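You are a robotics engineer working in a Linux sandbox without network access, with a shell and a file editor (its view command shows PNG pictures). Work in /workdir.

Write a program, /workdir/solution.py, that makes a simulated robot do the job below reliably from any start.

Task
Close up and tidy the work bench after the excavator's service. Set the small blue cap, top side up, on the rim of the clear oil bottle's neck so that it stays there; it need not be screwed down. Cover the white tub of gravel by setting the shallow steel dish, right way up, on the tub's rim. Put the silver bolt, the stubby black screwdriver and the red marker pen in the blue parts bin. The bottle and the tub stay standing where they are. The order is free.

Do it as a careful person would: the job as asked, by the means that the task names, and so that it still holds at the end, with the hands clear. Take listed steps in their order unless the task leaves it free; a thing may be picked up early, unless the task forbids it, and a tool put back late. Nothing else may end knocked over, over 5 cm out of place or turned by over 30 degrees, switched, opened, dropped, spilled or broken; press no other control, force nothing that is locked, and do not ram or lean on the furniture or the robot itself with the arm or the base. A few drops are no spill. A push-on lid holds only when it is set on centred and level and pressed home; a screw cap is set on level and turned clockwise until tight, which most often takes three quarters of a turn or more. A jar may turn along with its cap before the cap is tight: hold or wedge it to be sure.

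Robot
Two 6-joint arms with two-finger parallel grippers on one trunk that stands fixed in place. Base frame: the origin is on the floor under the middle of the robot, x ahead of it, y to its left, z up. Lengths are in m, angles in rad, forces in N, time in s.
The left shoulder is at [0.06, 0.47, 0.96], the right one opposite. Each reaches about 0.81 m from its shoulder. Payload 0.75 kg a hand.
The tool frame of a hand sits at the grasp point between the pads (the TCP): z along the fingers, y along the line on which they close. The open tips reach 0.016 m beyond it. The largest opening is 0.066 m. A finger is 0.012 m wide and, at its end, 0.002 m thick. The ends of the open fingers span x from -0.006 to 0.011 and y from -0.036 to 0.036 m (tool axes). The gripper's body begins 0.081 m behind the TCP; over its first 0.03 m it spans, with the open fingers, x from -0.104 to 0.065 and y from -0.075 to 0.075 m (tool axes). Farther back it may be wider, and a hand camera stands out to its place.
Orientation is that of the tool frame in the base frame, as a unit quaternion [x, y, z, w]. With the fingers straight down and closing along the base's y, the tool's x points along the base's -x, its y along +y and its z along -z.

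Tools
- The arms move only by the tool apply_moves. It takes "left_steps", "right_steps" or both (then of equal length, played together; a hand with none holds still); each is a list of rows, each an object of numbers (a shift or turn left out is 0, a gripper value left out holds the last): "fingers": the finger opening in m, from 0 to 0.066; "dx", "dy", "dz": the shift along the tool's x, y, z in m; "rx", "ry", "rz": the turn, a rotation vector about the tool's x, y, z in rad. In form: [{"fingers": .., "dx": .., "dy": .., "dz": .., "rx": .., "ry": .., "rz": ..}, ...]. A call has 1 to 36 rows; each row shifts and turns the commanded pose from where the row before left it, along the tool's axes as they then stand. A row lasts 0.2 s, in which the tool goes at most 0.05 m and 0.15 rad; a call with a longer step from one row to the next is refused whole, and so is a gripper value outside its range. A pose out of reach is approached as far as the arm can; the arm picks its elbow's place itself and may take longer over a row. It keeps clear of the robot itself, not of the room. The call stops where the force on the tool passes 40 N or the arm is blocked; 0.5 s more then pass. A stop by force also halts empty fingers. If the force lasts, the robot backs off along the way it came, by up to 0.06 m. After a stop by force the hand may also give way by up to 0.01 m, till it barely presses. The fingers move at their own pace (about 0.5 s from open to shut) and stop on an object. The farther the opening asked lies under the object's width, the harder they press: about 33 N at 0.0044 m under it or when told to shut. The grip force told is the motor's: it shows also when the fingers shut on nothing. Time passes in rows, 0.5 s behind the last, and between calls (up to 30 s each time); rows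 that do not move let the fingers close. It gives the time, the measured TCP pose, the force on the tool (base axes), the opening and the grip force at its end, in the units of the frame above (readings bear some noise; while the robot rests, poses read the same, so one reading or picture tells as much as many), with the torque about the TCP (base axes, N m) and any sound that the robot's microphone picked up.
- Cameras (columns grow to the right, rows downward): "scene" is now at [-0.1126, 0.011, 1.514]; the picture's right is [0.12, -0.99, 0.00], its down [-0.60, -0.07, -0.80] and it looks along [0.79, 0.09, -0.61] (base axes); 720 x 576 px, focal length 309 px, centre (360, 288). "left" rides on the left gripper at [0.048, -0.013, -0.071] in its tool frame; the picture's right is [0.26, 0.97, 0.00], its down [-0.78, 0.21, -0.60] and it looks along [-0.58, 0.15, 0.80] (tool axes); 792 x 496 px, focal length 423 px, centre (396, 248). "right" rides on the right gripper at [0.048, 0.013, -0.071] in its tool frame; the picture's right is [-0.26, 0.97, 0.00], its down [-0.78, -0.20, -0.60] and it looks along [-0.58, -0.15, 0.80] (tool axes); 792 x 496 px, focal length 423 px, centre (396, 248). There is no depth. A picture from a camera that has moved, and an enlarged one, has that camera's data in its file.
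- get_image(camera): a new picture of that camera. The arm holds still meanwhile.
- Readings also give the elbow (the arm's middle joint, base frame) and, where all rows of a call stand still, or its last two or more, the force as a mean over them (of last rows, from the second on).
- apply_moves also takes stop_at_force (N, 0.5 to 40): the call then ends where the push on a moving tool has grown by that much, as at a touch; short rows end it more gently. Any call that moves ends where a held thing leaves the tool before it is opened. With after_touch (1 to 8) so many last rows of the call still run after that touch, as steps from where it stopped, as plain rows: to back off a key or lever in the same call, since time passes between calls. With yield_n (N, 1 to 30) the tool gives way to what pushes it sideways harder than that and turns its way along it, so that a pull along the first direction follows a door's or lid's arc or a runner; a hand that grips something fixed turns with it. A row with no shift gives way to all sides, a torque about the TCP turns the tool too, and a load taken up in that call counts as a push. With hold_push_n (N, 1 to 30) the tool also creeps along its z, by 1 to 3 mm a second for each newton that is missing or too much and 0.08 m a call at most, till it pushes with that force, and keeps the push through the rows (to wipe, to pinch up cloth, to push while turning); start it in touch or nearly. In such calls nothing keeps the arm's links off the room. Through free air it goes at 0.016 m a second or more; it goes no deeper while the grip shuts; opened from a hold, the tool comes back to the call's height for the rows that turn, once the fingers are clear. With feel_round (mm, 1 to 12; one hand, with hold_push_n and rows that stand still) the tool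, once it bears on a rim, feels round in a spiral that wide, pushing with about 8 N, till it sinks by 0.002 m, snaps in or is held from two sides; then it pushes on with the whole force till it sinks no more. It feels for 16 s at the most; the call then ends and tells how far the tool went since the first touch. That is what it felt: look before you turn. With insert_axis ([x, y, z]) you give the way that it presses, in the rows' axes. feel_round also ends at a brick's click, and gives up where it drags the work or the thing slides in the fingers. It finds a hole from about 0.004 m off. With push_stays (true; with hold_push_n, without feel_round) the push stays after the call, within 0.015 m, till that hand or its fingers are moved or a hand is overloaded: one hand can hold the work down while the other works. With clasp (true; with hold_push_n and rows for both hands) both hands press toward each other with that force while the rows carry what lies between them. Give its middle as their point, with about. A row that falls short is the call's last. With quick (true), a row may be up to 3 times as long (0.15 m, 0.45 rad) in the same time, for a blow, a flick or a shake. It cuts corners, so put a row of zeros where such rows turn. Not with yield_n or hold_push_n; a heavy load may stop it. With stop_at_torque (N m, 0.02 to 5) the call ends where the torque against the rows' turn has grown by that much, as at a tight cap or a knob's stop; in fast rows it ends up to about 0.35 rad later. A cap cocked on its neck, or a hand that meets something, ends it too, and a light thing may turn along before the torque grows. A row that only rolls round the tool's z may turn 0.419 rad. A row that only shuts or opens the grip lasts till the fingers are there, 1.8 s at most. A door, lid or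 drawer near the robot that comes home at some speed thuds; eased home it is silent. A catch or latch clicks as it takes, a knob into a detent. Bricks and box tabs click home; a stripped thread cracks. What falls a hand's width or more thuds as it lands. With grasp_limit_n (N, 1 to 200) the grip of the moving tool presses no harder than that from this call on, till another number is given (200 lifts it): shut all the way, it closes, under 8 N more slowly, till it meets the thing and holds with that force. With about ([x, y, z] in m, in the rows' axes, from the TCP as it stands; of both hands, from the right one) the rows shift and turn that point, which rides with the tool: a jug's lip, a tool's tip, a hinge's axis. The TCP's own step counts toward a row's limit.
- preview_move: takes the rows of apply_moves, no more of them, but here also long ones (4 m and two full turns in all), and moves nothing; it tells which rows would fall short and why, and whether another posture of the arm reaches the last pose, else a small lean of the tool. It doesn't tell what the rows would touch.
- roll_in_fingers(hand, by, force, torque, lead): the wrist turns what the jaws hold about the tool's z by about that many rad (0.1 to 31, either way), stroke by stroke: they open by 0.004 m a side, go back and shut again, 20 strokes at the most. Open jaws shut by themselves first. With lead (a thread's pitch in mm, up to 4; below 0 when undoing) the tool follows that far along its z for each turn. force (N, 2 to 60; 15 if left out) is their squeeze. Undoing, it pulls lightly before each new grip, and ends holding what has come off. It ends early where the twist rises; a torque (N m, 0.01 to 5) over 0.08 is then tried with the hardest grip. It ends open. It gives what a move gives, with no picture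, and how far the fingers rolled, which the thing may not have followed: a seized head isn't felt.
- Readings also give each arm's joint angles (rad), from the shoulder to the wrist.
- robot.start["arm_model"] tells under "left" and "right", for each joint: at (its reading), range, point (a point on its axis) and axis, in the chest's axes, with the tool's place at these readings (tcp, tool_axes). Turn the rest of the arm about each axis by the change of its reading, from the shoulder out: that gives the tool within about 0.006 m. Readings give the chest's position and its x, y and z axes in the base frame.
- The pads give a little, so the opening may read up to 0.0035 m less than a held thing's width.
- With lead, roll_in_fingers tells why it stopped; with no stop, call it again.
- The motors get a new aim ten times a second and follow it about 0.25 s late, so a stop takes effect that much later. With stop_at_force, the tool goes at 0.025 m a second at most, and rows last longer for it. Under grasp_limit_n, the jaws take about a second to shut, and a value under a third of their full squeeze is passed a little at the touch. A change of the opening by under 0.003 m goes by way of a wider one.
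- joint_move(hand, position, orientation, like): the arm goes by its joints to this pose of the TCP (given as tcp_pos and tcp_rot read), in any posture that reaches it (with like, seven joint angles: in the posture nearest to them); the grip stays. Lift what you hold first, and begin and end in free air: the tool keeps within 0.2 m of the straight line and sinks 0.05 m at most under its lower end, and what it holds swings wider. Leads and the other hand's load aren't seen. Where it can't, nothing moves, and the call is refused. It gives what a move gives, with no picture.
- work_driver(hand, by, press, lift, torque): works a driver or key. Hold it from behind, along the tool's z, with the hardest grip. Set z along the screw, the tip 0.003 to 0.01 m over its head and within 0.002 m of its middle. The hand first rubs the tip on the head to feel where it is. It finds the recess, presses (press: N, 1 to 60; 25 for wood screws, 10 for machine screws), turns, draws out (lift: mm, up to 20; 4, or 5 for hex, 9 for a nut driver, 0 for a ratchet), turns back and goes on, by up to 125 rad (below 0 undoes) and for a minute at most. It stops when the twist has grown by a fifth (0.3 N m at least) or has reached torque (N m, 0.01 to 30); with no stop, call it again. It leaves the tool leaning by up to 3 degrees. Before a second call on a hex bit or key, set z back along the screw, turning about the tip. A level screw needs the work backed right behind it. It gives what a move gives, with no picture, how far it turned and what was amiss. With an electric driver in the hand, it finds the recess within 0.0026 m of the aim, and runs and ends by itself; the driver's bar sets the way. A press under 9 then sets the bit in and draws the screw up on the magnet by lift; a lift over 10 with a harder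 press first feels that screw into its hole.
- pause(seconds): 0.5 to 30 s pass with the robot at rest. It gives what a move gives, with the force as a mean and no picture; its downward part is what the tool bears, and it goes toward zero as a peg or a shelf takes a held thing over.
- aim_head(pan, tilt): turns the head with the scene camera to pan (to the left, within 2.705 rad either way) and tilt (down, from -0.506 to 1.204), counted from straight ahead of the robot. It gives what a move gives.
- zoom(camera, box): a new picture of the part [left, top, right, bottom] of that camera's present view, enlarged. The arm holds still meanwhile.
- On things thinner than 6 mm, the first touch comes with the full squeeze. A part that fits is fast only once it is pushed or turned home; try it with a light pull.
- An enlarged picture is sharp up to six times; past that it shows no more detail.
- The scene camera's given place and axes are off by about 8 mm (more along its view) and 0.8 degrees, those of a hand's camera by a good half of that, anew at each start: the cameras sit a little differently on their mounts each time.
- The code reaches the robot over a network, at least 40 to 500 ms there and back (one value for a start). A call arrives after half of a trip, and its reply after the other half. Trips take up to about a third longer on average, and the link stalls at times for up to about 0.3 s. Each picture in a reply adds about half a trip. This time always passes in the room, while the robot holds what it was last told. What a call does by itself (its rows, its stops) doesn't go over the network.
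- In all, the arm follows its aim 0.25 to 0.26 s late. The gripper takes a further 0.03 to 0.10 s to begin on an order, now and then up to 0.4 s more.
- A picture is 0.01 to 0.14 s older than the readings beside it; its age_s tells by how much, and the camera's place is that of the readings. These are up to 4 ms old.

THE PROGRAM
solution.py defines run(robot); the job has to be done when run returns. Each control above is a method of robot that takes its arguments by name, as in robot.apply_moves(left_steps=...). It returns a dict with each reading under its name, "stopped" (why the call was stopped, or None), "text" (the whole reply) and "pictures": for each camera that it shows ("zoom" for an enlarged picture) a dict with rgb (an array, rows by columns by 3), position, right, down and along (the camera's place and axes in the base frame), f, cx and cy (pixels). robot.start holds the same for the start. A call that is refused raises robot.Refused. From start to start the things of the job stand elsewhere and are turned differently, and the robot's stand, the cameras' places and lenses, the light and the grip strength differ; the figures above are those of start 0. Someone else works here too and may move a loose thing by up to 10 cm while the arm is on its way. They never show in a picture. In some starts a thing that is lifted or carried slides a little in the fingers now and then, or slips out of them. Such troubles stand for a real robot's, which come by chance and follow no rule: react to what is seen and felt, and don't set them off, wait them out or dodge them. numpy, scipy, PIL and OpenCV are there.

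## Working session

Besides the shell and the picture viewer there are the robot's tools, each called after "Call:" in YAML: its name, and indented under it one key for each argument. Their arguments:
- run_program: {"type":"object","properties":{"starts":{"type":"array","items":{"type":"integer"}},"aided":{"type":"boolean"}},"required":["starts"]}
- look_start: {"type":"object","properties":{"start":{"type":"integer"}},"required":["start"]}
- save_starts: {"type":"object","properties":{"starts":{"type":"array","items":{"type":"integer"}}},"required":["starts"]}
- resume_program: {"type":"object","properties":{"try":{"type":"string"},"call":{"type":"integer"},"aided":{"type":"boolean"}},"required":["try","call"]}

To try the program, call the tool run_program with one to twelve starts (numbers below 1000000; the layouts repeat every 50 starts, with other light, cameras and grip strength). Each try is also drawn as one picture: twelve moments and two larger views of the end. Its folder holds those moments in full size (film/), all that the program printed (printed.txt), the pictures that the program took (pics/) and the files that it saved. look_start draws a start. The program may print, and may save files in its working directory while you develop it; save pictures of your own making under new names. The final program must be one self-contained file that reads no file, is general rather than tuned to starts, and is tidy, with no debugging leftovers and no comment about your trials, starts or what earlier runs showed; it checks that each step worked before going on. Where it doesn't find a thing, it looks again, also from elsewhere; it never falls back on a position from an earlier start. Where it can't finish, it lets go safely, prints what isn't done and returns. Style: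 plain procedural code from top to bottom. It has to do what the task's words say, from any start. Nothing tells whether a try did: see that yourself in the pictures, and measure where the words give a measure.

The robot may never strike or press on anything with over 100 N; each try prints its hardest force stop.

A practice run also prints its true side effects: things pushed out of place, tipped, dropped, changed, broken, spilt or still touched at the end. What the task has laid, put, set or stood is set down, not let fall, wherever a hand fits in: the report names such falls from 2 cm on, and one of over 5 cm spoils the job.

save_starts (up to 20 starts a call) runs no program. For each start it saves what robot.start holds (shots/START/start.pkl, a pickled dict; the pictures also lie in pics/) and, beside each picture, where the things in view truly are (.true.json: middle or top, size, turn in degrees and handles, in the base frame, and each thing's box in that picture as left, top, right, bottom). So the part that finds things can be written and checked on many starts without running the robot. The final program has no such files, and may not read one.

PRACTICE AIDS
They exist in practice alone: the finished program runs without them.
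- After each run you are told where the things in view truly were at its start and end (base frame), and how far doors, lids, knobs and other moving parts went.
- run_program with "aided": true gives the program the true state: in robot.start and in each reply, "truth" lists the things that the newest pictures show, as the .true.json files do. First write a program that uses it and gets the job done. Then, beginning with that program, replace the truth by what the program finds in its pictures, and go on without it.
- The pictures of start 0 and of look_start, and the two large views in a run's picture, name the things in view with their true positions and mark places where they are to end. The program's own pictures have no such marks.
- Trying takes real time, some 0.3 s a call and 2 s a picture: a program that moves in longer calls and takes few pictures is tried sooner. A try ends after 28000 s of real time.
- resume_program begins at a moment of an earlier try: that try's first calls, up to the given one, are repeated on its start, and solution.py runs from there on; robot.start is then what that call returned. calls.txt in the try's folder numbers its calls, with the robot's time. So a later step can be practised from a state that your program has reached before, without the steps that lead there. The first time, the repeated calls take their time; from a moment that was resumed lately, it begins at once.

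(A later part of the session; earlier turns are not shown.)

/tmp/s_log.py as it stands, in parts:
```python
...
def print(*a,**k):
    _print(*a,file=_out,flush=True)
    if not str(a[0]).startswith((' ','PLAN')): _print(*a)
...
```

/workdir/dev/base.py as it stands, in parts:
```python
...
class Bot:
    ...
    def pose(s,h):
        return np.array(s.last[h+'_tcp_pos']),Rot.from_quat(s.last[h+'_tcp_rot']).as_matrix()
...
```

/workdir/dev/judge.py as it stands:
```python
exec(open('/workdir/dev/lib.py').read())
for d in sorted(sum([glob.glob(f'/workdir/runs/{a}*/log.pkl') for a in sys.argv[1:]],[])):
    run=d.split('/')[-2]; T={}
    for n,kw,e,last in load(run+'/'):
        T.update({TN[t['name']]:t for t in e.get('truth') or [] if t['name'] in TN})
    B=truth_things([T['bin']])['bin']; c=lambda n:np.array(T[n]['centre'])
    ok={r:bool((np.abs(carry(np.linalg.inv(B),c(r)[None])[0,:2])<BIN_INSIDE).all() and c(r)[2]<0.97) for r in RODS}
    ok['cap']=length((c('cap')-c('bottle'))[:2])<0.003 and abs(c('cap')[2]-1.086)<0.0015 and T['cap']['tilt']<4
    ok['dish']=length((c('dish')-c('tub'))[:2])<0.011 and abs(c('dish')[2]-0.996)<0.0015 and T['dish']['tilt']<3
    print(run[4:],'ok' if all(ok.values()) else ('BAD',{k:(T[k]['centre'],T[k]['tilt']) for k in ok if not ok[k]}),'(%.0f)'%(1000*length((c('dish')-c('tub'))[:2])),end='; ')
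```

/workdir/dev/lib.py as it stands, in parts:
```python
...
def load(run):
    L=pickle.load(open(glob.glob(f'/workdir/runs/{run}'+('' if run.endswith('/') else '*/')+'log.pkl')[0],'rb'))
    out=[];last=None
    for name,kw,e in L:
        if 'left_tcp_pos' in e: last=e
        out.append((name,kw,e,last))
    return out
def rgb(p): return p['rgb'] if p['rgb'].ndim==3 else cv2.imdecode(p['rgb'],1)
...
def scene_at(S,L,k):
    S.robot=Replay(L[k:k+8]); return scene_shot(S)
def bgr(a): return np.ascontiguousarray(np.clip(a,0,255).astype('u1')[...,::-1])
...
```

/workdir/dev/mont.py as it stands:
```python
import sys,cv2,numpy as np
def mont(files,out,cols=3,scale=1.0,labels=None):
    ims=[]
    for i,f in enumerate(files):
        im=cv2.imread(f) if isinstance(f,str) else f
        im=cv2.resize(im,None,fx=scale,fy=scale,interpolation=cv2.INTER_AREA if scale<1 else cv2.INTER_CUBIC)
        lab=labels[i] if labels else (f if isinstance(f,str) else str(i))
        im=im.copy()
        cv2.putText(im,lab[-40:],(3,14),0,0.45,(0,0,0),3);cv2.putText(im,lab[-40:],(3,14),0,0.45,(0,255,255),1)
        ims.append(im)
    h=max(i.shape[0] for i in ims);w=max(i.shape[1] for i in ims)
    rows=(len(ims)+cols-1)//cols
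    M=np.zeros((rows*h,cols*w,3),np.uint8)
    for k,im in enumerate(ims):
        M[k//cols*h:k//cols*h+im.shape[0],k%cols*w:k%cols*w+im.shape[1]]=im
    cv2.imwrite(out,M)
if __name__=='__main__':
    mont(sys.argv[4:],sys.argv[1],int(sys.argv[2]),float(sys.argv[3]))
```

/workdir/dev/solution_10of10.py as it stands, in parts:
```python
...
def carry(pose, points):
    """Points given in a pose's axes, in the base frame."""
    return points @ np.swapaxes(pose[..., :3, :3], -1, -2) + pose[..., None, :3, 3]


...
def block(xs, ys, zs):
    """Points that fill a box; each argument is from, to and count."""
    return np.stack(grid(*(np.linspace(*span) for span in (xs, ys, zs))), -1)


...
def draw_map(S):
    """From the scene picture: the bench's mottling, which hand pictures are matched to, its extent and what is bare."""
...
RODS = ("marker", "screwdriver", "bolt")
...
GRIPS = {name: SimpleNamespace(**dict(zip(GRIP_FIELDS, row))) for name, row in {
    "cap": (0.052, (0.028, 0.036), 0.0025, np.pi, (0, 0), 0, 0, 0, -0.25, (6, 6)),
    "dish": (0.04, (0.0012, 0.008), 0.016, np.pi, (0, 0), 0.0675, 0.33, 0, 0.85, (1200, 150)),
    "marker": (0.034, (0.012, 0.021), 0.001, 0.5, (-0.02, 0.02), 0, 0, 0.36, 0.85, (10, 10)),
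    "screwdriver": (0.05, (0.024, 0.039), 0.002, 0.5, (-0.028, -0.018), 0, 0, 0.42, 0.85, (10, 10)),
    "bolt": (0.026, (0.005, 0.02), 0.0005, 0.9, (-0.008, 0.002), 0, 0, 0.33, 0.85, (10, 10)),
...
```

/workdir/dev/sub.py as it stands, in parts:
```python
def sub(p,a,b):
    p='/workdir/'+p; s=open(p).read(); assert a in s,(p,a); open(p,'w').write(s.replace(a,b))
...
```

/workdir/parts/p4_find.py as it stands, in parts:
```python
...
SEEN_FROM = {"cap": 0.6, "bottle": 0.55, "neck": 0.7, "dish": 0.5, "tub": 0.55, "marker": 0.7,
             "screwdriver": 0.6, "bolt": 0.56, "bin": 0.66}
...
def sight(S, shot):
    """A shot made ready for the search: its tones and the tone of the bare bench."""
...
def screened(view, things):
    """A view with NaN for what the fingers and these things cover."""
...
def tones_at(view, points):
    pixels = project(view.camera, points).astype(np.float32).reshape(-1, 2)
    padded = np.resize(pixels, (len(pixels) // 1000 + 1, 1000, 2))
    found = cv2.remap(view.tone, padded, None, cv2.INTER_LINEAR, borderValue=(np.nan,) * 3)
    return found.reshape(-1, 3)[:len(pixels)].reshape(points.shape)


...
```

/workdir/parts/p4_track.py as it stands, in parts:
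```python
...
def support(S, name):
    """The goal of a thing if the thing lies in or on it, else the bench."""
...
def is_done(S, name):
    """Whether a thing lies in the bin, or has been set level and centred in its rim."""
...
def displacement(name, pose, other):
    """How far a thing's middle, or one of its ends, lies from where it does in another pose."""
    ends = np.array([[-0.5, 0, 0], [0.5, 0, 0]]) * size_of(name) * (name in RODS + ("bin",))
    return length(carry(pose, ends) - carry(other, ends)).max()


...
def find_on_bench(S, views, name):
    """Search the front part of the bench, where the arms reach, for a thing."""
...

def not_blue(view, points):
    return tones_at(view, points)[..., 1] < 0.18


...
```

```bash
cd /workdir && python3 dev/judge.py 038; echo; grep -n "marker\|!!" runs/038_start143/trace.txt | cut -c1-200 | head -40; python3 - <<'E'
exec(open('/workdir/dev/lib.py').read())
L=load('038_start143/')
ks=[k for k,e in enumerate(L) if e[0]=='get_image' and str(e[1].get('tag')).startswith('grasp')][:6]
print(ks)
mont([bgr(rgb(list(L[k][2]['pictures'].values())[0])) for k in ks],'/workdir/view/m.png',3,0.6,[str(k) for k in ks])
E
```

```text
start140 ok (2); start141 ok (2); start142 ok (4); start143 ('BAD', {'marker': ([0.616, 0.474, 0.908], 162)}) (6); start144 ok (2); start145 ok (3); start146 ok (3); start149 ok (5); start189 ok (5); start196 ok (1); start197 ok (1); start198 ok (3); 
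5:    42 find marker 1 None err [ 0.9 -0.5  0. ] yaw -0 tilt 0/0 0.86/0.75/1.0* | 0.59/1.00/1.0 | 0.52/0.86/1.0
10:PLAN 42 marker left bin 4.9 [-0.4  -0.68 -0.37 -0.25  0.   -0.04 -0.    2.18  0.37  0.01  0.01  0.  ] T[marker 0.538 0.430 0.909 yaw -82 tilt 0 @42]
11:    46 expect marker left sc 0.12 sh 0.67 GONE err [-57.5 -50.9   0. ] yaw 1 tilt 0/162
12:Starting over: the marker is not where it was.
13:    47 let go T[marker 0.596 0.475 0.909 yaw -82 tilt 162 @47] T[bin 0.560 0.260 0.962 yaw -90 tilt 0 @47]
14:    57 find marker 1 None NOT FOUND T[marker 0.596 0.475 0.909 yaw -82 tilt 162 @57] 0.86/0.88/0.5 | 0.69/0.80/0.5 | 0.65/0.84/0.5
15:    57 find marker 0  NOT FOUND T[marker 0.596 0.475 0.909 yaw -82 tilt 162 @57] 
16:    57 survey [] missing ['marker'] cpu 24 MB 516 t 110.7
18:    60 find marker 1 left NOT FOUND T[marker 0.596 0.475 0.909 yaw -82 tilt 162 @60] 
19:    85 find marker 10 left err [0.3 0.5 0. ] yaw 1 tilt 0/162 0.79/1.00/0.8* | 0.77/0.98/0.6 | 0.60/0.95/0.7
20:PLAN 85 marker left bin 4.4 [ 0.35 -0.23 -0.14  0.48  0.02 -0.   -0.    2.2   0.01 -0.    0.    0.  ] T[marker 0.596 0.475 0.909 yaw -82 tilt 162 @85]
21:    89 expect marker left sc 0.88 sh 0.60 there err [-0.8  0.2  0. ] yaw -0 tilt 0/162
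23:    96 lower left 6.6 T[marker 0.596 0.475 0.909 yaw -82 tilt 162 @96] 
25:   102 expect marker left sc 0.87 sh 0.53 there err [-1.   1.1  0. ] yaw -0 tilt 0/162
26:   104 lower left 14.0 T[marker 0.596 0.475 0.909 yaw -82 tilt 162 @104] 
27:Starting over: the fingers do not get down round the marker.
28:   106 let go T[marker 0.596 0.475 0.909 yaw -82 tilt 162 @106] T[bin 0.560 0.260 0.962 yaw -90 tilt 0 @106]
30:PLAN 115 marker left bin 4.5 [ 0.26 -0.39 -0.56  0.35  0.01 -0.01 -0.    2.24  0.36  0.16  0.    0.  ] T[marker 0.596 0.475 0.909 yaw -82 tilt 162 @115]
31:   118 expect marker left sc 0.85 sh 0.58 there err [-1.3  1.7  0. ] yaw -0 tilt 0/162
33:   125 lower left 6.7 T[marker 0.596 0.475 0.909 yaw -82 tilt 162 @125] 
35:   128 expect marker left sc 0.84 sh 0.48 there err [-1.1  2.6  0. ] yaw 0 tilt 0/162
36:   130 lower left 14.7 T[marker 0.596 0.475 0.909 yaw -82 tilt 162 @130] 
37:Starting over: the fingers do not get down round the marker.
38:   131 let go T[marker 0.596 0.475 0.909 yaw -82 tilt 162 @131] T[bin 0.560 0.260 0.962 yaw -90 tilt 0 @131]
40:PLAN 141 marker left bin 6.1 [ 0.07  0.   -0.31  0.5  -0.01  0.03  0.    2.07  0.01 -0.14  0.    0.  ] T[marker 0.596 0.475 0.909 yaw -82 tilt 162 @141]
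41:   144 expect marker left sc 0.85 sh 0.70 there err [-0.3 -1.1  0. ] yaw -0 tilt 0/162
43:   150 lower left 7.3 T[marker 0.596 0.475 0.909 yaw -82 tilt 162 @150] 
45:   156 expect marker left sc 0.88 sh 0.58 there err [-0.1 -1.3  0. ] yaw 0 tilt 0/162
46:   158 lower left 14.0 T[marker 0.596 0.475 0.909 yaw -82 tilt 162 @158] 
47:Starting over: the fingers do not get down round the marker.
49:   159 let go T[marker 0.596 0.475 0.909 yaw -82 tilt 162 @159] T[bin 0.560 0.260 0.962 yaw -90 tilt 0 @159]
106:   !! call 291 stopped in row 3 (left hand): the force on the tool passed its limit at 40 N (the readings are from after the stop); the commanded pose is now the measured one []
107:   !! call 292 stopped in row 3 (left hand): the force on the tool passed its limit at 40 N (the readings are from after the stop); the commanded pose is now the measured one []
146:PLAN 386 marker left bin 10.3 [ 0.41 -0.38 -0.54  0.98  0.02 -0.04  0.    2.28  0.02 -0.    0.01  0.  ] T[marker 0.596 0.475 0.909 yaw -82 tilt 162 @386]
147:   390 expect marker left sc 0.85 sh 0.55 there err [-1.3  0.2  0. ] yaw 1 tilt 0/162
149:   395 lower left 0.4 T[marker 0.596 0.475 0.909 yaw -82 tilt 162 @395] 
151:   397 expect marker left sc 0.89 sh 0.41 there err [-1.4  0.7  0. ] yaw 1 tilt 0/162
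152:   402 lower left 4.4 T[marker 0.596 0.475 0.909 yaw -82 tilt 162 @402] 
153:Starting over: the marker is not between the fingers.
154:   405 let go T[marker 0.607 0.474 0.909 yaw -90 tilt 179 @405] T[bin 0.560 0.260 0.962 yaw -90 tilt 0 @405]
[46, 89, 102, 118, 128, 144]
```

View /workdir/view/m.png

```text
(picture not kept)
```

```bash
cd /workdir && cat parts/p2_cam.py parts/p3_shape.py
```

```text
# ---------------------------------------------------------------- cameras and their calibration

MOUNT = {"left": frame([0.048, -0.0127, -0.071], rotation([-0.5436, -0.4189, 1.2644])),
         "right": frame([0.048, 0.0127, -0.071], rotation([-0.4482, -0.5828, 1.7590]))}
# The calibration holds shift and turn of the scene camera, then for each arm the offsets
# of its joints, shift and turn of its camera, and shift and turn of its foot.
ARM_PART = {"left": slice(6, 24), "right": slice(24, 42)}
CALIBRATION_SPREAD = np.array([0.008] * 3 + [0.014] * 3 + 2 * (
    [0.01, 0.01, 0.015, 0.04, 0.04, 0.05] + [0.004] * 3 + [0.007] * 3 + [0.004, 0.003, 0.002, 0.006, 0.006, 0.001]))
FINGER_CORNER = np.array([0.0083, 0.001, 0.016])
FINGER = np.array([[-0.0025, 0, 0.016], [0.0085, 0, 0.016], [-0.0025, 0.0012, 0.016], [0.0085, 0.0012, 0.016],
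                   [-0.021, 0.005, -0.06], [0.025, 0.006, -0.06], [-0.021, 0.032, -0.06], [0.025, 0.032, -0.06]])
KNUCKLE = np.array([[x, y, z] for y in (0.006, 0.028)
                    for x, z in ((0, -0.037), (0.02, -0.037), (0.026, -0.044), (0.029, -0.052), (0.029, -0.06))])
CELL = 0.001
MAP_CORNER, MAP_SHAPE = np.array([0.95, 0.85]), (780, 1700)


def camera_of(picture):
    axes = np.stack([picture["right"], picture["down"], picture["along"]], 1)
    return SimpleNamespace(pose=frame(picture["position"], Rotation.from_matrix(axes).as_matrix()),
                           f=picture["f"], centre=np.array([picture["cx"], picture["cy"]]) - 0.5)


def project(camera, points):
    local = (points - camera.pose[:3, 3]) @ camera.pose[:3, :3]
    return camera.centre + camera.f * local[..., :2] / np.maximum(local[..., 2:], 0.005)


def on_level(camera, pixels, height=BENCH_Z):
    """Where the rays of these pixels meet a level plane."""
    rays = (np.asarray(pixels) - camera.centre) / camera.f @ camera.pose[:3, :2].T + camera.pose[:3, 2]
    return camera.pose[:3, 3] + rays * (height - camera.pose[2, 3]) / np.minimum(rays[..., 2:], -1e-3)


def mount_of(hand, calibration):
    numbers = calibration[ARM_PART[hand]]
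    return frame(MOUNT[hand][:3, 3] + numbers[6:9], rotation(numbers[9:12]) @ MOUNT[hand][:3, :3])


def true_camera(S, shot, calibration=None):
    """The camera of a shot, corrected by the calibration."""
    calibration = S.calibration if calibration is None else calibration
    pose = shot.given.pose
    if shot.hand is None:
        pose = frame(pose[:3, 3] + calibration[:3], rotation(calibration[3:6]) @ pose[:3, :3])
    else:
        pose = tool_for_reading(shot.hand, shot.q, calibration) @ shot.rest @ mount_of(shot.hand, calibration)
    return SimpleNamespace(pose=pose, f=shot.given.f, centre=shot.given.centre)


def scene_shot(S, lefts=(0, 180, 360, 540), tops=(144, 288)):
    """Enlarged scene pictures, by default of the whole bench, joined into one."""
    rows = [[S.robot.zoom(camera="scene", box=[left, top, left + 180, top + 144])["pictures"]["zoom"]
             for left in lefts] for top in tops]
    rgb = np.vstack([np.hstack([picture["rgb"] for picture in row]) for row in rows])
    return SimpleNamespace(hand=None, given=camera_of(rows[0][0]), rgb=rgb, seen=np.ones(rgb.shape[:2], bool))


def hand_shot(S, hand):
    picture = S.robot.get_image(camera=hand)["pictures"][hand]
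    given, q = camera_of(picture), read_joints(S, hand)
    rest = np.linalg.inv(tool_at(hand, q)) @ given.pose @ np.linalg.inv(MOUNT[hand])
    return SimpleNamespace(hand=hand, given=given, rgb=picture["rgb"], seen=~finger_mask(S, hand), q=q, rest=rest,
                           gap=finger_gap(S, hand))


def tool_camera(S, hand, calibration=None):
    """A hand's camera in the axes of its own tool."""
    camera = camera_of(S.robot.start["pictures"][hand])
    camera.pose = mount_of(hand, S.calibration if calibration is None else calibration)
    return camera


def finger_points(points, side, gap):
    return (points + np.multiply.outer(gap, [0, 0.5, 0])) * [1, side, 1]


def outline_mask(camera, points, shape, margin=0):
    """The pixels that a convex body covers."""
    hull = cv2.convexHull(np.clip(project(camera, points), -2e4, 2e4).astype(np.float32))
    mask = cv2.fillConvexPoly(np.zeros(shape, np.uint8), np.round(hull).astype(np.int32), 1)
    if margin:
        cv2.polylines(mask, [np.round(hull).astype(np.int32)], True, 1, 2 * margin)
    return mask > 0


def finger_mask(S, hand):
    camera, shape = tool_camera(S, hand), S.robot.start["pictures"][hand]["rgb"].shape[:2]
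    return np.any([outline_mask(camera, finger_points(part, side, finger_gap(S, hand)), shape, 4)
                   for side in (-1, 1) for part in (FINGER, KNUCKLE)], 0)


def fingertip_pixels(S, shots):
    """The outer corners of the open fingertips: what stays dark in all the shots."""
    camera, gap = tool_camera(S, shots[0].hand), shots[0].gap
    light = blur(np.max([shot.rgb.max(2) for shot in shots], 0), 0.7)
    found = []
    for side in (-1, 1):
        tip, beyond = project(camera, finger_points(FINGER_CORNER + [[0, 0, 0], [0.002, -0.0005, 0.002]], side, gap))
        rows, columns = np.mgrid[:light.shape[0], :light.shape[1]]
        near = np.hypot(columns - tip[0], rows - tip[1]) < 90
        dark = morph(light < np.percentile(light[near], [5, 80]).mean(), cv2.MORPH_OPEN, 3)
        labels = cv2.connectedComponents(dark.astype(np.uint8))[1]
        finger = near & dark & (labels == np.bincount(labels[near & dark]).argmax())
        pixels = np.c_[columns[finger], rows[finger]]
        ahead = pixels @ unit(beyond - tip)
        found.append(pixels[ahead > ahead.max() - 1].mean(0))
    return SimpleNamespace(shot=shots[0], pixels=np.array(found))


def cell_points(view, cells):
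    """Bench points of a top view's cells (column, row)."""
    cells = np.asarray(cells, float)
    return np.concatenate([view.corner - cells[..., ::-1] * CELL, np.full(cells.shape[:-1] + (1,), BENCH_Z)], -1)


def top_view(S, shot):
    """A shot redrawn on the bench's plane, with far things at the top."""
    camera = true_camera(S, shot)
    rows, columns = np.nonzero(shot.seen[::8, ::8])
    points = on_level(camera, 8 * np.c_[columns, rows])[:, :2]
    reach = 2.2 * (camera.pose[2, 3] - BENCH_Z)
    points = np.clip(points, camera.pose[:2, 3] - reach, camera.pose[:2, 3] + reach)
    cells = np.clip((MAP_CORNER - points) / CELL, 0, MAP_SHAPE).astype(int)
    first = np.minimum(cells.min(0), np.array(MAP_SHAPE) - 16)
    size = np.maximum(cells.max(0) - first, 16)
    view = SimpleNamespace(shot=shot, camera=camera, first=first, corner=MAP_CORNER - first * CELL)
    points = cell_points(view, np.stack(np.meshgrid(np.arange(size[1]), np.arange(size[0])), -1))
    pixels = project(camera, points).astype(np.float32)
    view.rgb = cv2.remap(shot.rgb, pixels, None, cv2.INTER_LINEAR).astype(np.float32)
    view.seen = cv2.remap(shot.seen.astype(np.uint8) * 255, pixels, None, cv2.INTER_LINEAR) == 255
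    view.seen &= length(points[..., :2] - camera.pose[:2, 3]) < reach
    return view


def blur(image, sigma):
    return cv2.GaussianBlur(image.astype(np.float32), (0, 0), sigma)


def masked_blur(image, mask, sigma):
    return blur(image * mask, sigma) / np.maximum(blur(mask, sigma), 1e-3)


def morph(mask, operation, size):
    kernel = cv2.getStructuringElement(cv2.MORPH_ELLIPSE, (size, size))
    return cv2.morphologyEx(mask.astype(np.uint8), operation, kernel) > 0


def tones(rgb):
    """Brightness, blue against red and green against both, on a log scale."""
    red, green, blue = np.moveaxis(np.log(rgb + 4.0), -1, 0)
    return np.stack([(red + green + blue) / 3, blue - red, green - (red + blue) / 2], -1)


def bench_grain(view):
    """The mottling of the bare bench top in a view, and where the bench is bare."""
    tone = tones(blur(view.rgb, 1.0))
    light = blur(tone[..., 0], 1.5)
    smooth = view.seen & (np.hypot(*np.gradient(light)) < 0.02)
    greyish = smooth & (light > np.log(55)) & (np.abs(tone[..., 1] - 0.17) < 0.28)
    if greyish.sum() < 2000:
        return np.zeros_like(light), np.zeros_like(smooth)
    bare = smooth & (np.abs(tone - np.median(tone[greyish], 0)) < [0.4, 0.08, 0.04]).all(-1)
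    bare = morph(morph(bare, cv2.MORPH_ERODE, 7), cv2.MORPH_OPEN, 15)
    grain = masked_blur(tone[..., 0], bare, 1.2) - masked_blur(tone[..., 0], bare, 5)
    grain = (grain - masked_blur(grain, bare, 5)) * bare
    return grain / np.sqrt(masked_blur(grain ** 2, bare, 12) + 0.002 ** 2), bare


def on_map(view, values):
    (top, left), (rows, columns) = view.first, values.shape
    whole = np.zeros(MAP_SHAPE, values.dtype)
    whole[top:top + rows, left:left + columns] = values
    return whole


def draw_map(S):
    """From the scene picture: the bench's mottling, which hand pictures are matched to, its extent and what is bare."""
    view = top_view(S, S.scene)
    grain, bare = (on_map(view, values) for values in bench_grain(view))
    labels = cv2.connectedComponents(bare.astype(np.uint8))[1]
    top = bare & (np.bincount(labels.ravel())[labels] > 4000)
    bench = cv2.fillConvexPoly(np.zeros(MAP_SHAPE, np.uint8), cv2.convexHull(cv2.findNonZero(top.astype(np.uint8))), 1)
    bench = morph(bench, cv2.MORPH_DILATE, 15)
    S.map = SimpleNamespace(grain=grain, bare=bare, bench=bench, corner=MAP_CORNER, camera=view.camera)


def map_value(values, points):
    cells = np.clip((MAP_CORNER - points[..., :2]) / CELL, 0, np.subtract(MAP_SHAPE, 1)).astype(int)
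    return values[cells[..., 0], cells[..., 1]]


def match_grain(S, view, reach):
    """Patches of bench that a hand's view shares with the map: cells in the map, here and there."""
    half, found = 22, []
    grain, bare = bench_grain(view)
    padded = np.pad(S.map.grain, reach)
    step = int(np.clip(np.sqrt(bare.sum() / 120), 10, 40))
    for row, column in zip(*grid(*(np.arange(half, size - half, step) for size in bare.shape))):
        window = np.s_[row - half:row + half + 1, column - half:column + half + 1]
        patch, weight = grain[window], bare[window].astype(np.float32)
        if weight.mean() < 0.65:
            continue
        top, left = view.first + (row - half, column - half)
        area = padded[top:top + 2 * (half + reach) + 1, left:left + 2 * (half + reach) + 1]
        energy = np.maximum(cv2.matchTemplate(area ** 2, weight, cv2.TM_CCORR), 0.4 * weight.sum())
        fit = cv2.matchTemplate(area, patch, cv2.TM_CCORR) / np.sqrt(energy * (patch ** 2).sum() + 1e-6)
        _, best, _, (i, j) = cv2.minMaxLoc(fit)
        if best > 0.4 and 0 < min(i, j) and max(i, j) < 2 * reach:
            here = np.array([left, top]) + half
            slip = np.array([i + peak_offset(*fit[j, i - 1:i + 2]), j + peak_offset(*fit[j - 1:j + 2, i])]) - reach
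            found.append((here, here + slip))
    return np.array(found).reshape(-1, 2, 2)


def peak_offset(before, peak, after):
    return (before - after) / np.minimum(2 * (before + after - 2 * peak), -1e-9)


def tie_to_map(S, shot, reach):
    """Pixels of a hand's shot and of the scene picture that show the same spots of the bench."""
    view = top_view(S, shot)
    pairs = match_grain(S, view, reach)
    if len(pairs) < 8:
        return None
    here, there = pairs[:, 0].astype(np.float32), pairs[:, 1].astype(np.float32)
    _, agree = cv2.estimateAffine2D(here, there, ransacReprojThreshold=1.0 + reach / 20, maxIters=3000)
    keep = np.flatnonzero(agree) if agree is not None else []
    if len(keep) < max(8, 0.25 * len(pairs)):
        return None
    keep = keep[np.linspace(0, len(keep) - 1, min(len(keep), 40)).astype(int)]
    return SimpleNamespace(shot=shot, pixels=project(view.camera, cell_points(S.map, here[keep])),
                           scene_pixels=project(S.map.camera, cell_points(S.map, there[keep])))


def calibration_misfit(calibration, S):
    scene = true_camera(S, S.scene, calibration)
    misfit = [calibration / CALIBRATION_SPREAD]
    for tie in S.ties:
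        seen = on_level(true_camera(S, tie.shot, calibration), tie.pixels)
        misfit.append((seen - on_level(scene, tie.scene_pixels))[:, :2].ravel() / 0.002)
    for tips in S.fingertips:
        corners = np.array([finger_points(FINGER_CORNER, side, tips.shot.gap) for side in (-1, 1)])
        misfit.append((project(tool_camera(S, tips.shot.hand, calibration), corners) - tips.pixels).ravel())
    return np.concatenate(misfit)


def refit_calibration(S):
    S.calibration = least_squares(calibration_misfit, S.calibration, args=(S,), loss="soft_l1",
                                  x_scale=CALIBRATION_SPREAD, max_nfev=6).x


# ---------------------------------------------------------------- the things and their shapes
# A thing's pose has its origin under its middle, z up and x along its length.

GOALS = {"marker": "bin", "screwdriver": "bin", "bolt": "bin", "dish": "tub", "cap": "bottle"}
RODS = ("marker", "screwdriver", "bolt")
AXIS_HEIGHT = {"marker": 0.009, "screwdriver": 0.0165, "bolt": 0.0065}
# Turned shapes as rings: place along the axis and radius.
RINGS = {
    "cap": [(0, 0.017), (0.016, 0.017)],
    "bottle": [(0, 0.034), (0.125, 0.034), (0.165, 0.018), (0.188, 0.015)],
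    "neck": [(-0.017, 0.017), (0, 0.015)],
    "dish": [(0, 0.06), (0.02, 0.067), (0.042, 0.075)],
    "tub": [(0, 0.05), (0.085, 0.058)],
    "marker": [(x, 0.009) for x in np.linspace(-0.0675, 0.0675, 8)],
    "screwdriver": [(-0.0475, 0.012), (-0.035, 0.0165), (-0.015, 0.0165), (0.005, 0.013),
                    (0.025, 0.003), (0.0475, 0.003)],
    "bolt": [(-0.029, 0.009), (-0.022, 0.009), (-0.005, 0.005), (0.012, 0.005), (0.029, 0.005)]}
BIN_HALF, BIN_INSIDE, BIN_HEIGHT, BIN_LIP = np.array([0.1175, 0.075]), np.array([0.106, 0.069]), 0.125, 0.068
# How high a thing's foot rests in each goal, and by how much the dish and the cap sink past their rims.
SEAT_Z = {"bench": BENCH_Z, "bin": BENCH_Z + 0.004, "tub": BENCH_Z + 0.075, "bottle": BENCH_Z + 0.179}
SINK = 0.009
# What the arms keep clear of, as prisms: x, y, half length, half width, rounding and height.
PRISMS = {
    "cap": [(0, 0, 0, 0, 0.017, 0.016)],
    "bottle": [(0, 0, 0, 0, 0.04, 0.15), (0, 0, 0, 0, 0.026, 0.19)],
    "dish": [(0, 0, 0, 0, 0.075, 0.042)],
    "tub": [(0, 0, 0, 0, 0.06, 0.086)],
    "marker": [(0, 0, 0.059, 0, 0.009, 0.018)],
    "screwdriver": [(-0.021, 0, 0.01, 0, 0.0165, 0.033), (0.025, 0, 0.02, 0, 0.003, 0.02)],
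    "bolt": [(0, 0, 0.021, 0, 0.008, 0.016)],
    "bin": [(0, 0.073, 0.1175, 0.002, 0, BIN_HEIGHT), (0, -0.073, 0.1175, 0.002, 0, BIN_HEIGHT),
            (-0.112, 0, 0.0055, 0.075, 0, BIN_HEIGHT), (0.113, 0, 0.0045, 0.075, 0, BIN_LIP)]}


def standing(x, y, yaw=0.0, z=BENCH_Z):
    x, y, yaw, z = np.broadcast_arrays(x, y, yaw, z)
    return frame(np.stack([x, y, z], -1), turn(2, yaw))


def yaw_of(pose):
    return np.arctan2(pose[1, 0], pose[0, 0])


def ring(name, count, place, radius, squareness=0.0, rise=0.0):
    """Points on a circle round a thing's axis."""
    angles = np.linspace(0, 2 * np.pi, count, endpoint=False)
    points = heading(angles) * radius * (1 + squareness * np.sin(2 * angles[:, None]) ** 2) + [0, 0, place]
    return points[:, [2, 0, 1]] + [0, 0, AXIS_HEIGHT[name] + rise] if name in RODS else points


def surface_points(name):
    if name == "bin":
        return np.stack(grid(BIN_HALF[0] * np.array([-1, 1]), BIN_HALF[1] * np.array([-1, 1]), [0, BIN_HEIGHT]), -1)
    return np.concatenate([ring(name, 8 if name in RODS else 24, *size) for size in RINGS[name]])


def beside(prism, pose, points):
    """Level distance of points from the side of a thing's prism."""
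    local = (points - pose[:2, 3]) @ turn(2, yaw_of(pose))[:2, :2]
    return length(excess(np.abs(local - prism[:2]) - prism[2:4])) - prism[4]


def random_tries(low, high, count):
    return np.random.default_rng(0).uniform(low, high, (count, len(low)))


def batched(cost, tries):
    """The costs of many tries, a few at a time to spare memory; infinite for those that are impossible."""
    costs = [cost(batch) for batch in np.array_split(tries, len(tries) // 400 + 1) if len(batch)]
    return np.nan_to_num(np.concatenate([[], *costs]), nan=np.inf, posinf=np.inf)


def search(cost, tries, low, high, chains=64, rounds=5, stride=0.12):
    """The cheapest numbers in a box: the best of some tries, bettered by ever finer random steps."""
    random, span, brood = np.random.default_rng(0), np.subtract(high, low), 6
    if len(tries) == 0:
        return np.array(low, float), np.inf
    costs = batched(cost, tries)
    while chains > 1:
        best = np.argsort(costs)[:chains]
        tries, costs = tries[best], costs[best]
        for _ in range(rounds):
            shape = (len(tries), brood, len(span))
            steps = random.normal(size=shape) * (random.random(shape) < 0.6) * random.uniform(0.1, 1, shape[:2] + (1,))
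            fresh = np.clip(tries[:, None] + steps * stride * span, low, high)
            fresh_costs = batched(cost, fresh.reshape(-1, len(span))).reshape(shape[:2])
            pick = np.arange(len(tries)), fresh_costs.argmin(1)
            better = fresh_costs[pick] < costs
            tries[better], costs[better] = fresh[pick][better], fresh_costs[pick][better]
        chains, brood, stride = chains // 2, 2 * brood, 0.65 * stride
    return tries[costs.argmin()], costs.min()
```

```bash
cd /workdir && cat dev/sceneset.py dev/scenetest.py dev/moved.py; ls -la /tmp/*.pkl; python3 dev/moved.py 2>&1 | tail -60
```

```text
exec(open('/workdir/dev/lib.py').read())
items=[]
for d in sorted(glob.glob('/workdir/runs/01[3-9]_*/log.pkl')+glob.glob('/workdir/runs/02*/log.pkl')):
    run=d.split('/')[-2]+'/'
    try: L=load(run)
    except Exception: continue
    for k in [k for k,e in enumerate(L) if e[1].get('tag')=='glance tub']:
        j=max(i for i in range(k) if 'state' in L[i][1]); st=pickle.loads(L[j][1]['state']); hand=L[j][1]['camera']
        S=SimpleNamespace(**st); S.reply=L[k][3]
        if not items or items[-1]['run']!=run:
            k0=[i for i,e in enumerate(L) if e[0]=='zoom'][0]; S.scene=scene_at(S,L,k0); draw_map(S); keep=S.scene,S.map
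        S.scene,S.map=keep
        S.load=NO_LOAD; S.robot=Replay([L[k]]); view=glance(S,'tub')
        T={TN[t['name']]:t for e in L[:k+1] for t in e[2].get('truth') or [] if t['name'] in TN}
        ref=np.r_[S.things['tub'][:2,3]-T['tub']['centre'][:2],0]
        pl=[l for l in open(d[:-7]+('trace.txt' if os.path.exists(d[:-7]+'trace.txt') else 'printed.txt')) if re.match(r'PLAN \d+ dish',l) and int(l.split()[1])<k][-1]
        nums=np.array(pl.split('[')[1].split(']')[0].split(),float)
        items.append(dict(run=run,k=k,hand=hand,jpg=list(L[k][2]['pictures'].values())[0]['rgb'],seen=np.packbits(view.seen),camera=view.camera,tool=true_tool(S,hand),hold=grips_for('dish',nums[None,:5]).hold[0],centre=T['dish']['centre']+ref,tilt=T['dish']['tilt'],nums=nums,tub=S.things['tub']))
pickle.dump(items,open('/tmp/sceneset.pkl','wb')); print(len(items))
exec(open('/workdir/dev/loadtest.py').read().split("if __name__")[0].replace('loadset','sceneset'))
E=[];ims=[]; _fp=fit_pose; last=[None]
def fit_pose(*a): last[0]=_fp(*a); return last[0]
if len(sys.argv)>1: exec(sys.argv[1])
for i,it in enumerate(items):
    view,im=view_of(it); view.hand=None; mount_of=lambda *a:np.linalg.inv(it['tool'])@view.camera.pose; true_tool=lambda *a:it['tool']
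    plan=SimpleNamespace(name='dish',hand=it['hand'],hold=it['hold']); err=lambda p:(carry(p,np.array([[0,0,.021]]))[0]-it['centre'])*1000
    e0=err(it['tool']@np.linalg.inv(it['hold'])); pose,seen=see_load(SimpleNamespace(calibration=0),view,plan); e=err(pose); E.append([length(e0[:2]),abs(e0[2]),length(e[:2]),abs(e[2]),seen])
    if length(e)>5 or not seen: print(i,it['run'],it['hand'][0],'pitch %5.2f'%it['nums'][2],int(seen),'sc %.2f sh %.2f'%(last[0].score,last[0].share),e0.round(0),e.round(0),'tilt %.0f/%d'%(np.degrees(np.arccos(pose[2,2])),it['tilt']))
    im=bgr(im); points,normals,offsets,prof=edge_profiles(screened(view,{}),'dish',last[0].pose,0.01); px=project(view.camera,carry(last[0].pose,points))
    for p,v in zip(px,prof[len(offsets)//2]): cv2.circle(im,tuple(np.int32(np.clip(p,-1e4,1e4))),2,(255,0,255) if np.isnan(v) else (0,int(255*min(1,2*v)),int(255*min(1,2-2*v))),-1,cv2.LINE_AA)
    c=cv2.getRectSubPix(im,(300,260),tuple(map(float,px.mean(0)))); cv2.putText(c,str(i),(4,20),0,0.7,(0,255,255),2); ims.append(c)
E=np.array(E); print(len(E),'median',np.median(E,0).round(1),'90%',np.percentile(E,90,axis=0).round(1),'max',E.max(0).round(1),'seen',E[:,-1].sum())
pickle.dump(ims,open('/tmp/ims.pkl','wb'))
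exec(open('/workdir/dev/lib.py').read())
for run in sys.argv[1:]:
    L=load(run); T={}; 
    for k,(name,kw,e,last) in enumerate(L):
        for t in e.get('truth') or []:
            c=np.array(t['centre']); n=TN.get(t['name'],t['name'])
            if n in T and length(c-T[n][0])>0.004 and abs(c[2]-T[n][0][2])<0.003 and t.get('foot_top_z',[1])[0]<0.903:
                k0=T[n][1]
                d=[ (j,round(L[j][3]['time'],1),h[0],(np.array(L[j][3][h+'_tcp_pos'])-T[n][0]).round(3).tolist()) for j in range(max(k0-2,0),k+1) for h in HANDS if length(np.array(L[j][3][h+'_tcp_pos'])-T[n][0])<0.3]
                print(run,n,k0,k,(c-T[n][0]).round(3),t.get('yaw',0)-T[n][2]); [print('     ',x) for x in d[-5:]]
            T[n]=(c,k,t.get('yaw',0))
-rw-r--r-- 1 agent agent     7835 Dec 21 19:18 /tmp/A.pkl
-rw-r--r-- 1 agent agent 49551186 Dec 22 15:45 /tmp/binset.pkl
-rw-r--r-- 1 agent agent 18880612 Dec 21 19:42 /tmp/cal_data.pkl
-rw-r--r-- 1 agent agent  8893946 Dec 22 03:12 /tmp/ims.pkl
-rw-r--r-- 1 agent agent 16323957 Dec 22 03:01 /tmp/loadset.pkl
-rw-r--r-- 1 agent agent   322380 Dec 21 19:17 /tmp/reg0.pkl
-rw-r--r-- 1 agent agent   144550 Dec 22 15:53 /tmp/rows0.pkl
-rw-r--r-- 1 agent agent   142916 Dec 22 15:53 /tmp/rows1.pkl
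-rw-r--r-- 1 agent agent  7484970 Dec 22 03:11 /tmp/sceneset.pkl
-rw-r--r-- 1 agent agent  2060256 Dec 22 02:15 /tmp/stops.pkl
-rw-r--r-- 1 agent agent   423468 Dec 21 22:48 /tmp/t2_0.pkl
-rw-r--r-- 1 agent agent   423563 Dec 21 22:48 /tmp/t2_1.pkl
-rw-r--r-- 1 agent agent   105009 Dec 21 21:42 /tmp/ties7.pkl
```

```bash
cd /workdir && cp -r parts /tmp/parts_v12 && python3 - <<'E'
exec(open('/workdir/dev/sub.py').read())
sub('parts/p4_track.py','''def not_blue(view, points):
''','''def hemmed_side(S, rod):
    """The side of a rod (1 or -1 along its y) on which something foreign leaves no room for a finger; else 0."""
    view, grip = screened(sight(S, S.scene), S.things), GRIPS[rod]
    strip = block((grip.along[0] - 0.01, grip.along[1] + 0.01, 13), (0.01, grip.opening / 2 + 0.02, 14), (0, 0, 1))
    bare = {side: bench_share(view, tones_at(view, carry(S.things[rod], strip * [1, side, 1]))) for side in (-1, 1)}
    return min(bare, key=bare.get) if min(bare.values()) < 0.7 else 0


def not_blue(view, points):
''')
E
cat > dev/hemtest.py <<'E'
exec(open('/workdir/dev/lib.py').read())
part=int(sys.argv[1]); _b=bench_share; _f=find
for d in sorted(glob.glob('/workdir/runs/02[6-9]*/states.pkl')+glob.glob('/workdir/runs/03*/states.pkl'))[part::2]:
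    run=d.split('/')[-2]+'/'; L=load(run); st=pickle.load(open(d,'rb')); ks=sorted(st); seen={}
    if not ks: continue
    for k in ks:
        S=SimpleNamespace(**pickle.loads(st[k]))
        rods=[r for r in RODS if r in S.things and support(S,r)=='bench' and (r not in seen or displacement(r,seen[r],S.things[r])>0.005)]
        if not rods and k!=ks[-1]: continue
        S.scene=scene_at(S,L,k-7); draw_map(S)
        for r in rods:
            seen[r]=S.things[r]; v=[]
            def bench_share(*a): v.append(_b(*a)); return v[-1]
            s=hemmed_side(S,r); bench_share=_b
            if min(v)<0.9: print(run,k,r,s,np.round(v,2),S.things[r][:2,3].round(3))
        if k==ks[-1]:
            view=sight(S,S.scene)
            for n in RODS+('cap',):
                if not is_done(S,n): continue
                fits=[]
                def find(S,views,name,places,good,*a): return _f(S,views,name,places,lambda f:fits.append(f),*a)
                find_on_bench(S,[view],n)
                for f in fits:
                    if f.share>0.65 and f.on_bench>0.3 and f.score>SEEN_FROM[n]: print('   FALSE',run,n,'%.2f %.2f %.2f'%(f.score,f.share,f.on_bench),f.pose[:2,3].round(2))
E
(timeout 560 python3 -u dev/hemtest.py 0 > /tmp/b1.txt 2>&1 & timeout 560 python3 -u dev/hemtest.py 1 > /tmp/b2.txt 2>&1; wait); cat /tmp/b1.txt /tmp/b2.txt | grep -v FALSE; cat /tmp/b1.txt /tmp/b2.txt | grep FALSE | sort -k3,3 -k4,4r | awk '{c[$3]++; if(c[$3]<=6) print}'
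```

```text
Traceback (most recent call last):
  File "/workdir/dev/hemtest.py", line 4, in <module>
    run=d.split('/')[-2]+'/'; L=load(run); st=pickle.load(open(d,'rb')); ks=sorted(st); seen={}
                                ~~~~^^^^^
  File "<string>", line 8, in load
IndexError: list index out of range
Traceback (most recent call last):
  File "/workdir/dev/hemtest.py", line 4, in <module>
    run=d.split('/')[-2]+'/'; L=load(run); st=pickle.load(open(d,'rb')); ks=sorted(st); seen={}
                                ~~~~^^^^^
  File "<string>", line 8, in load
IndexError: list index out of range
```

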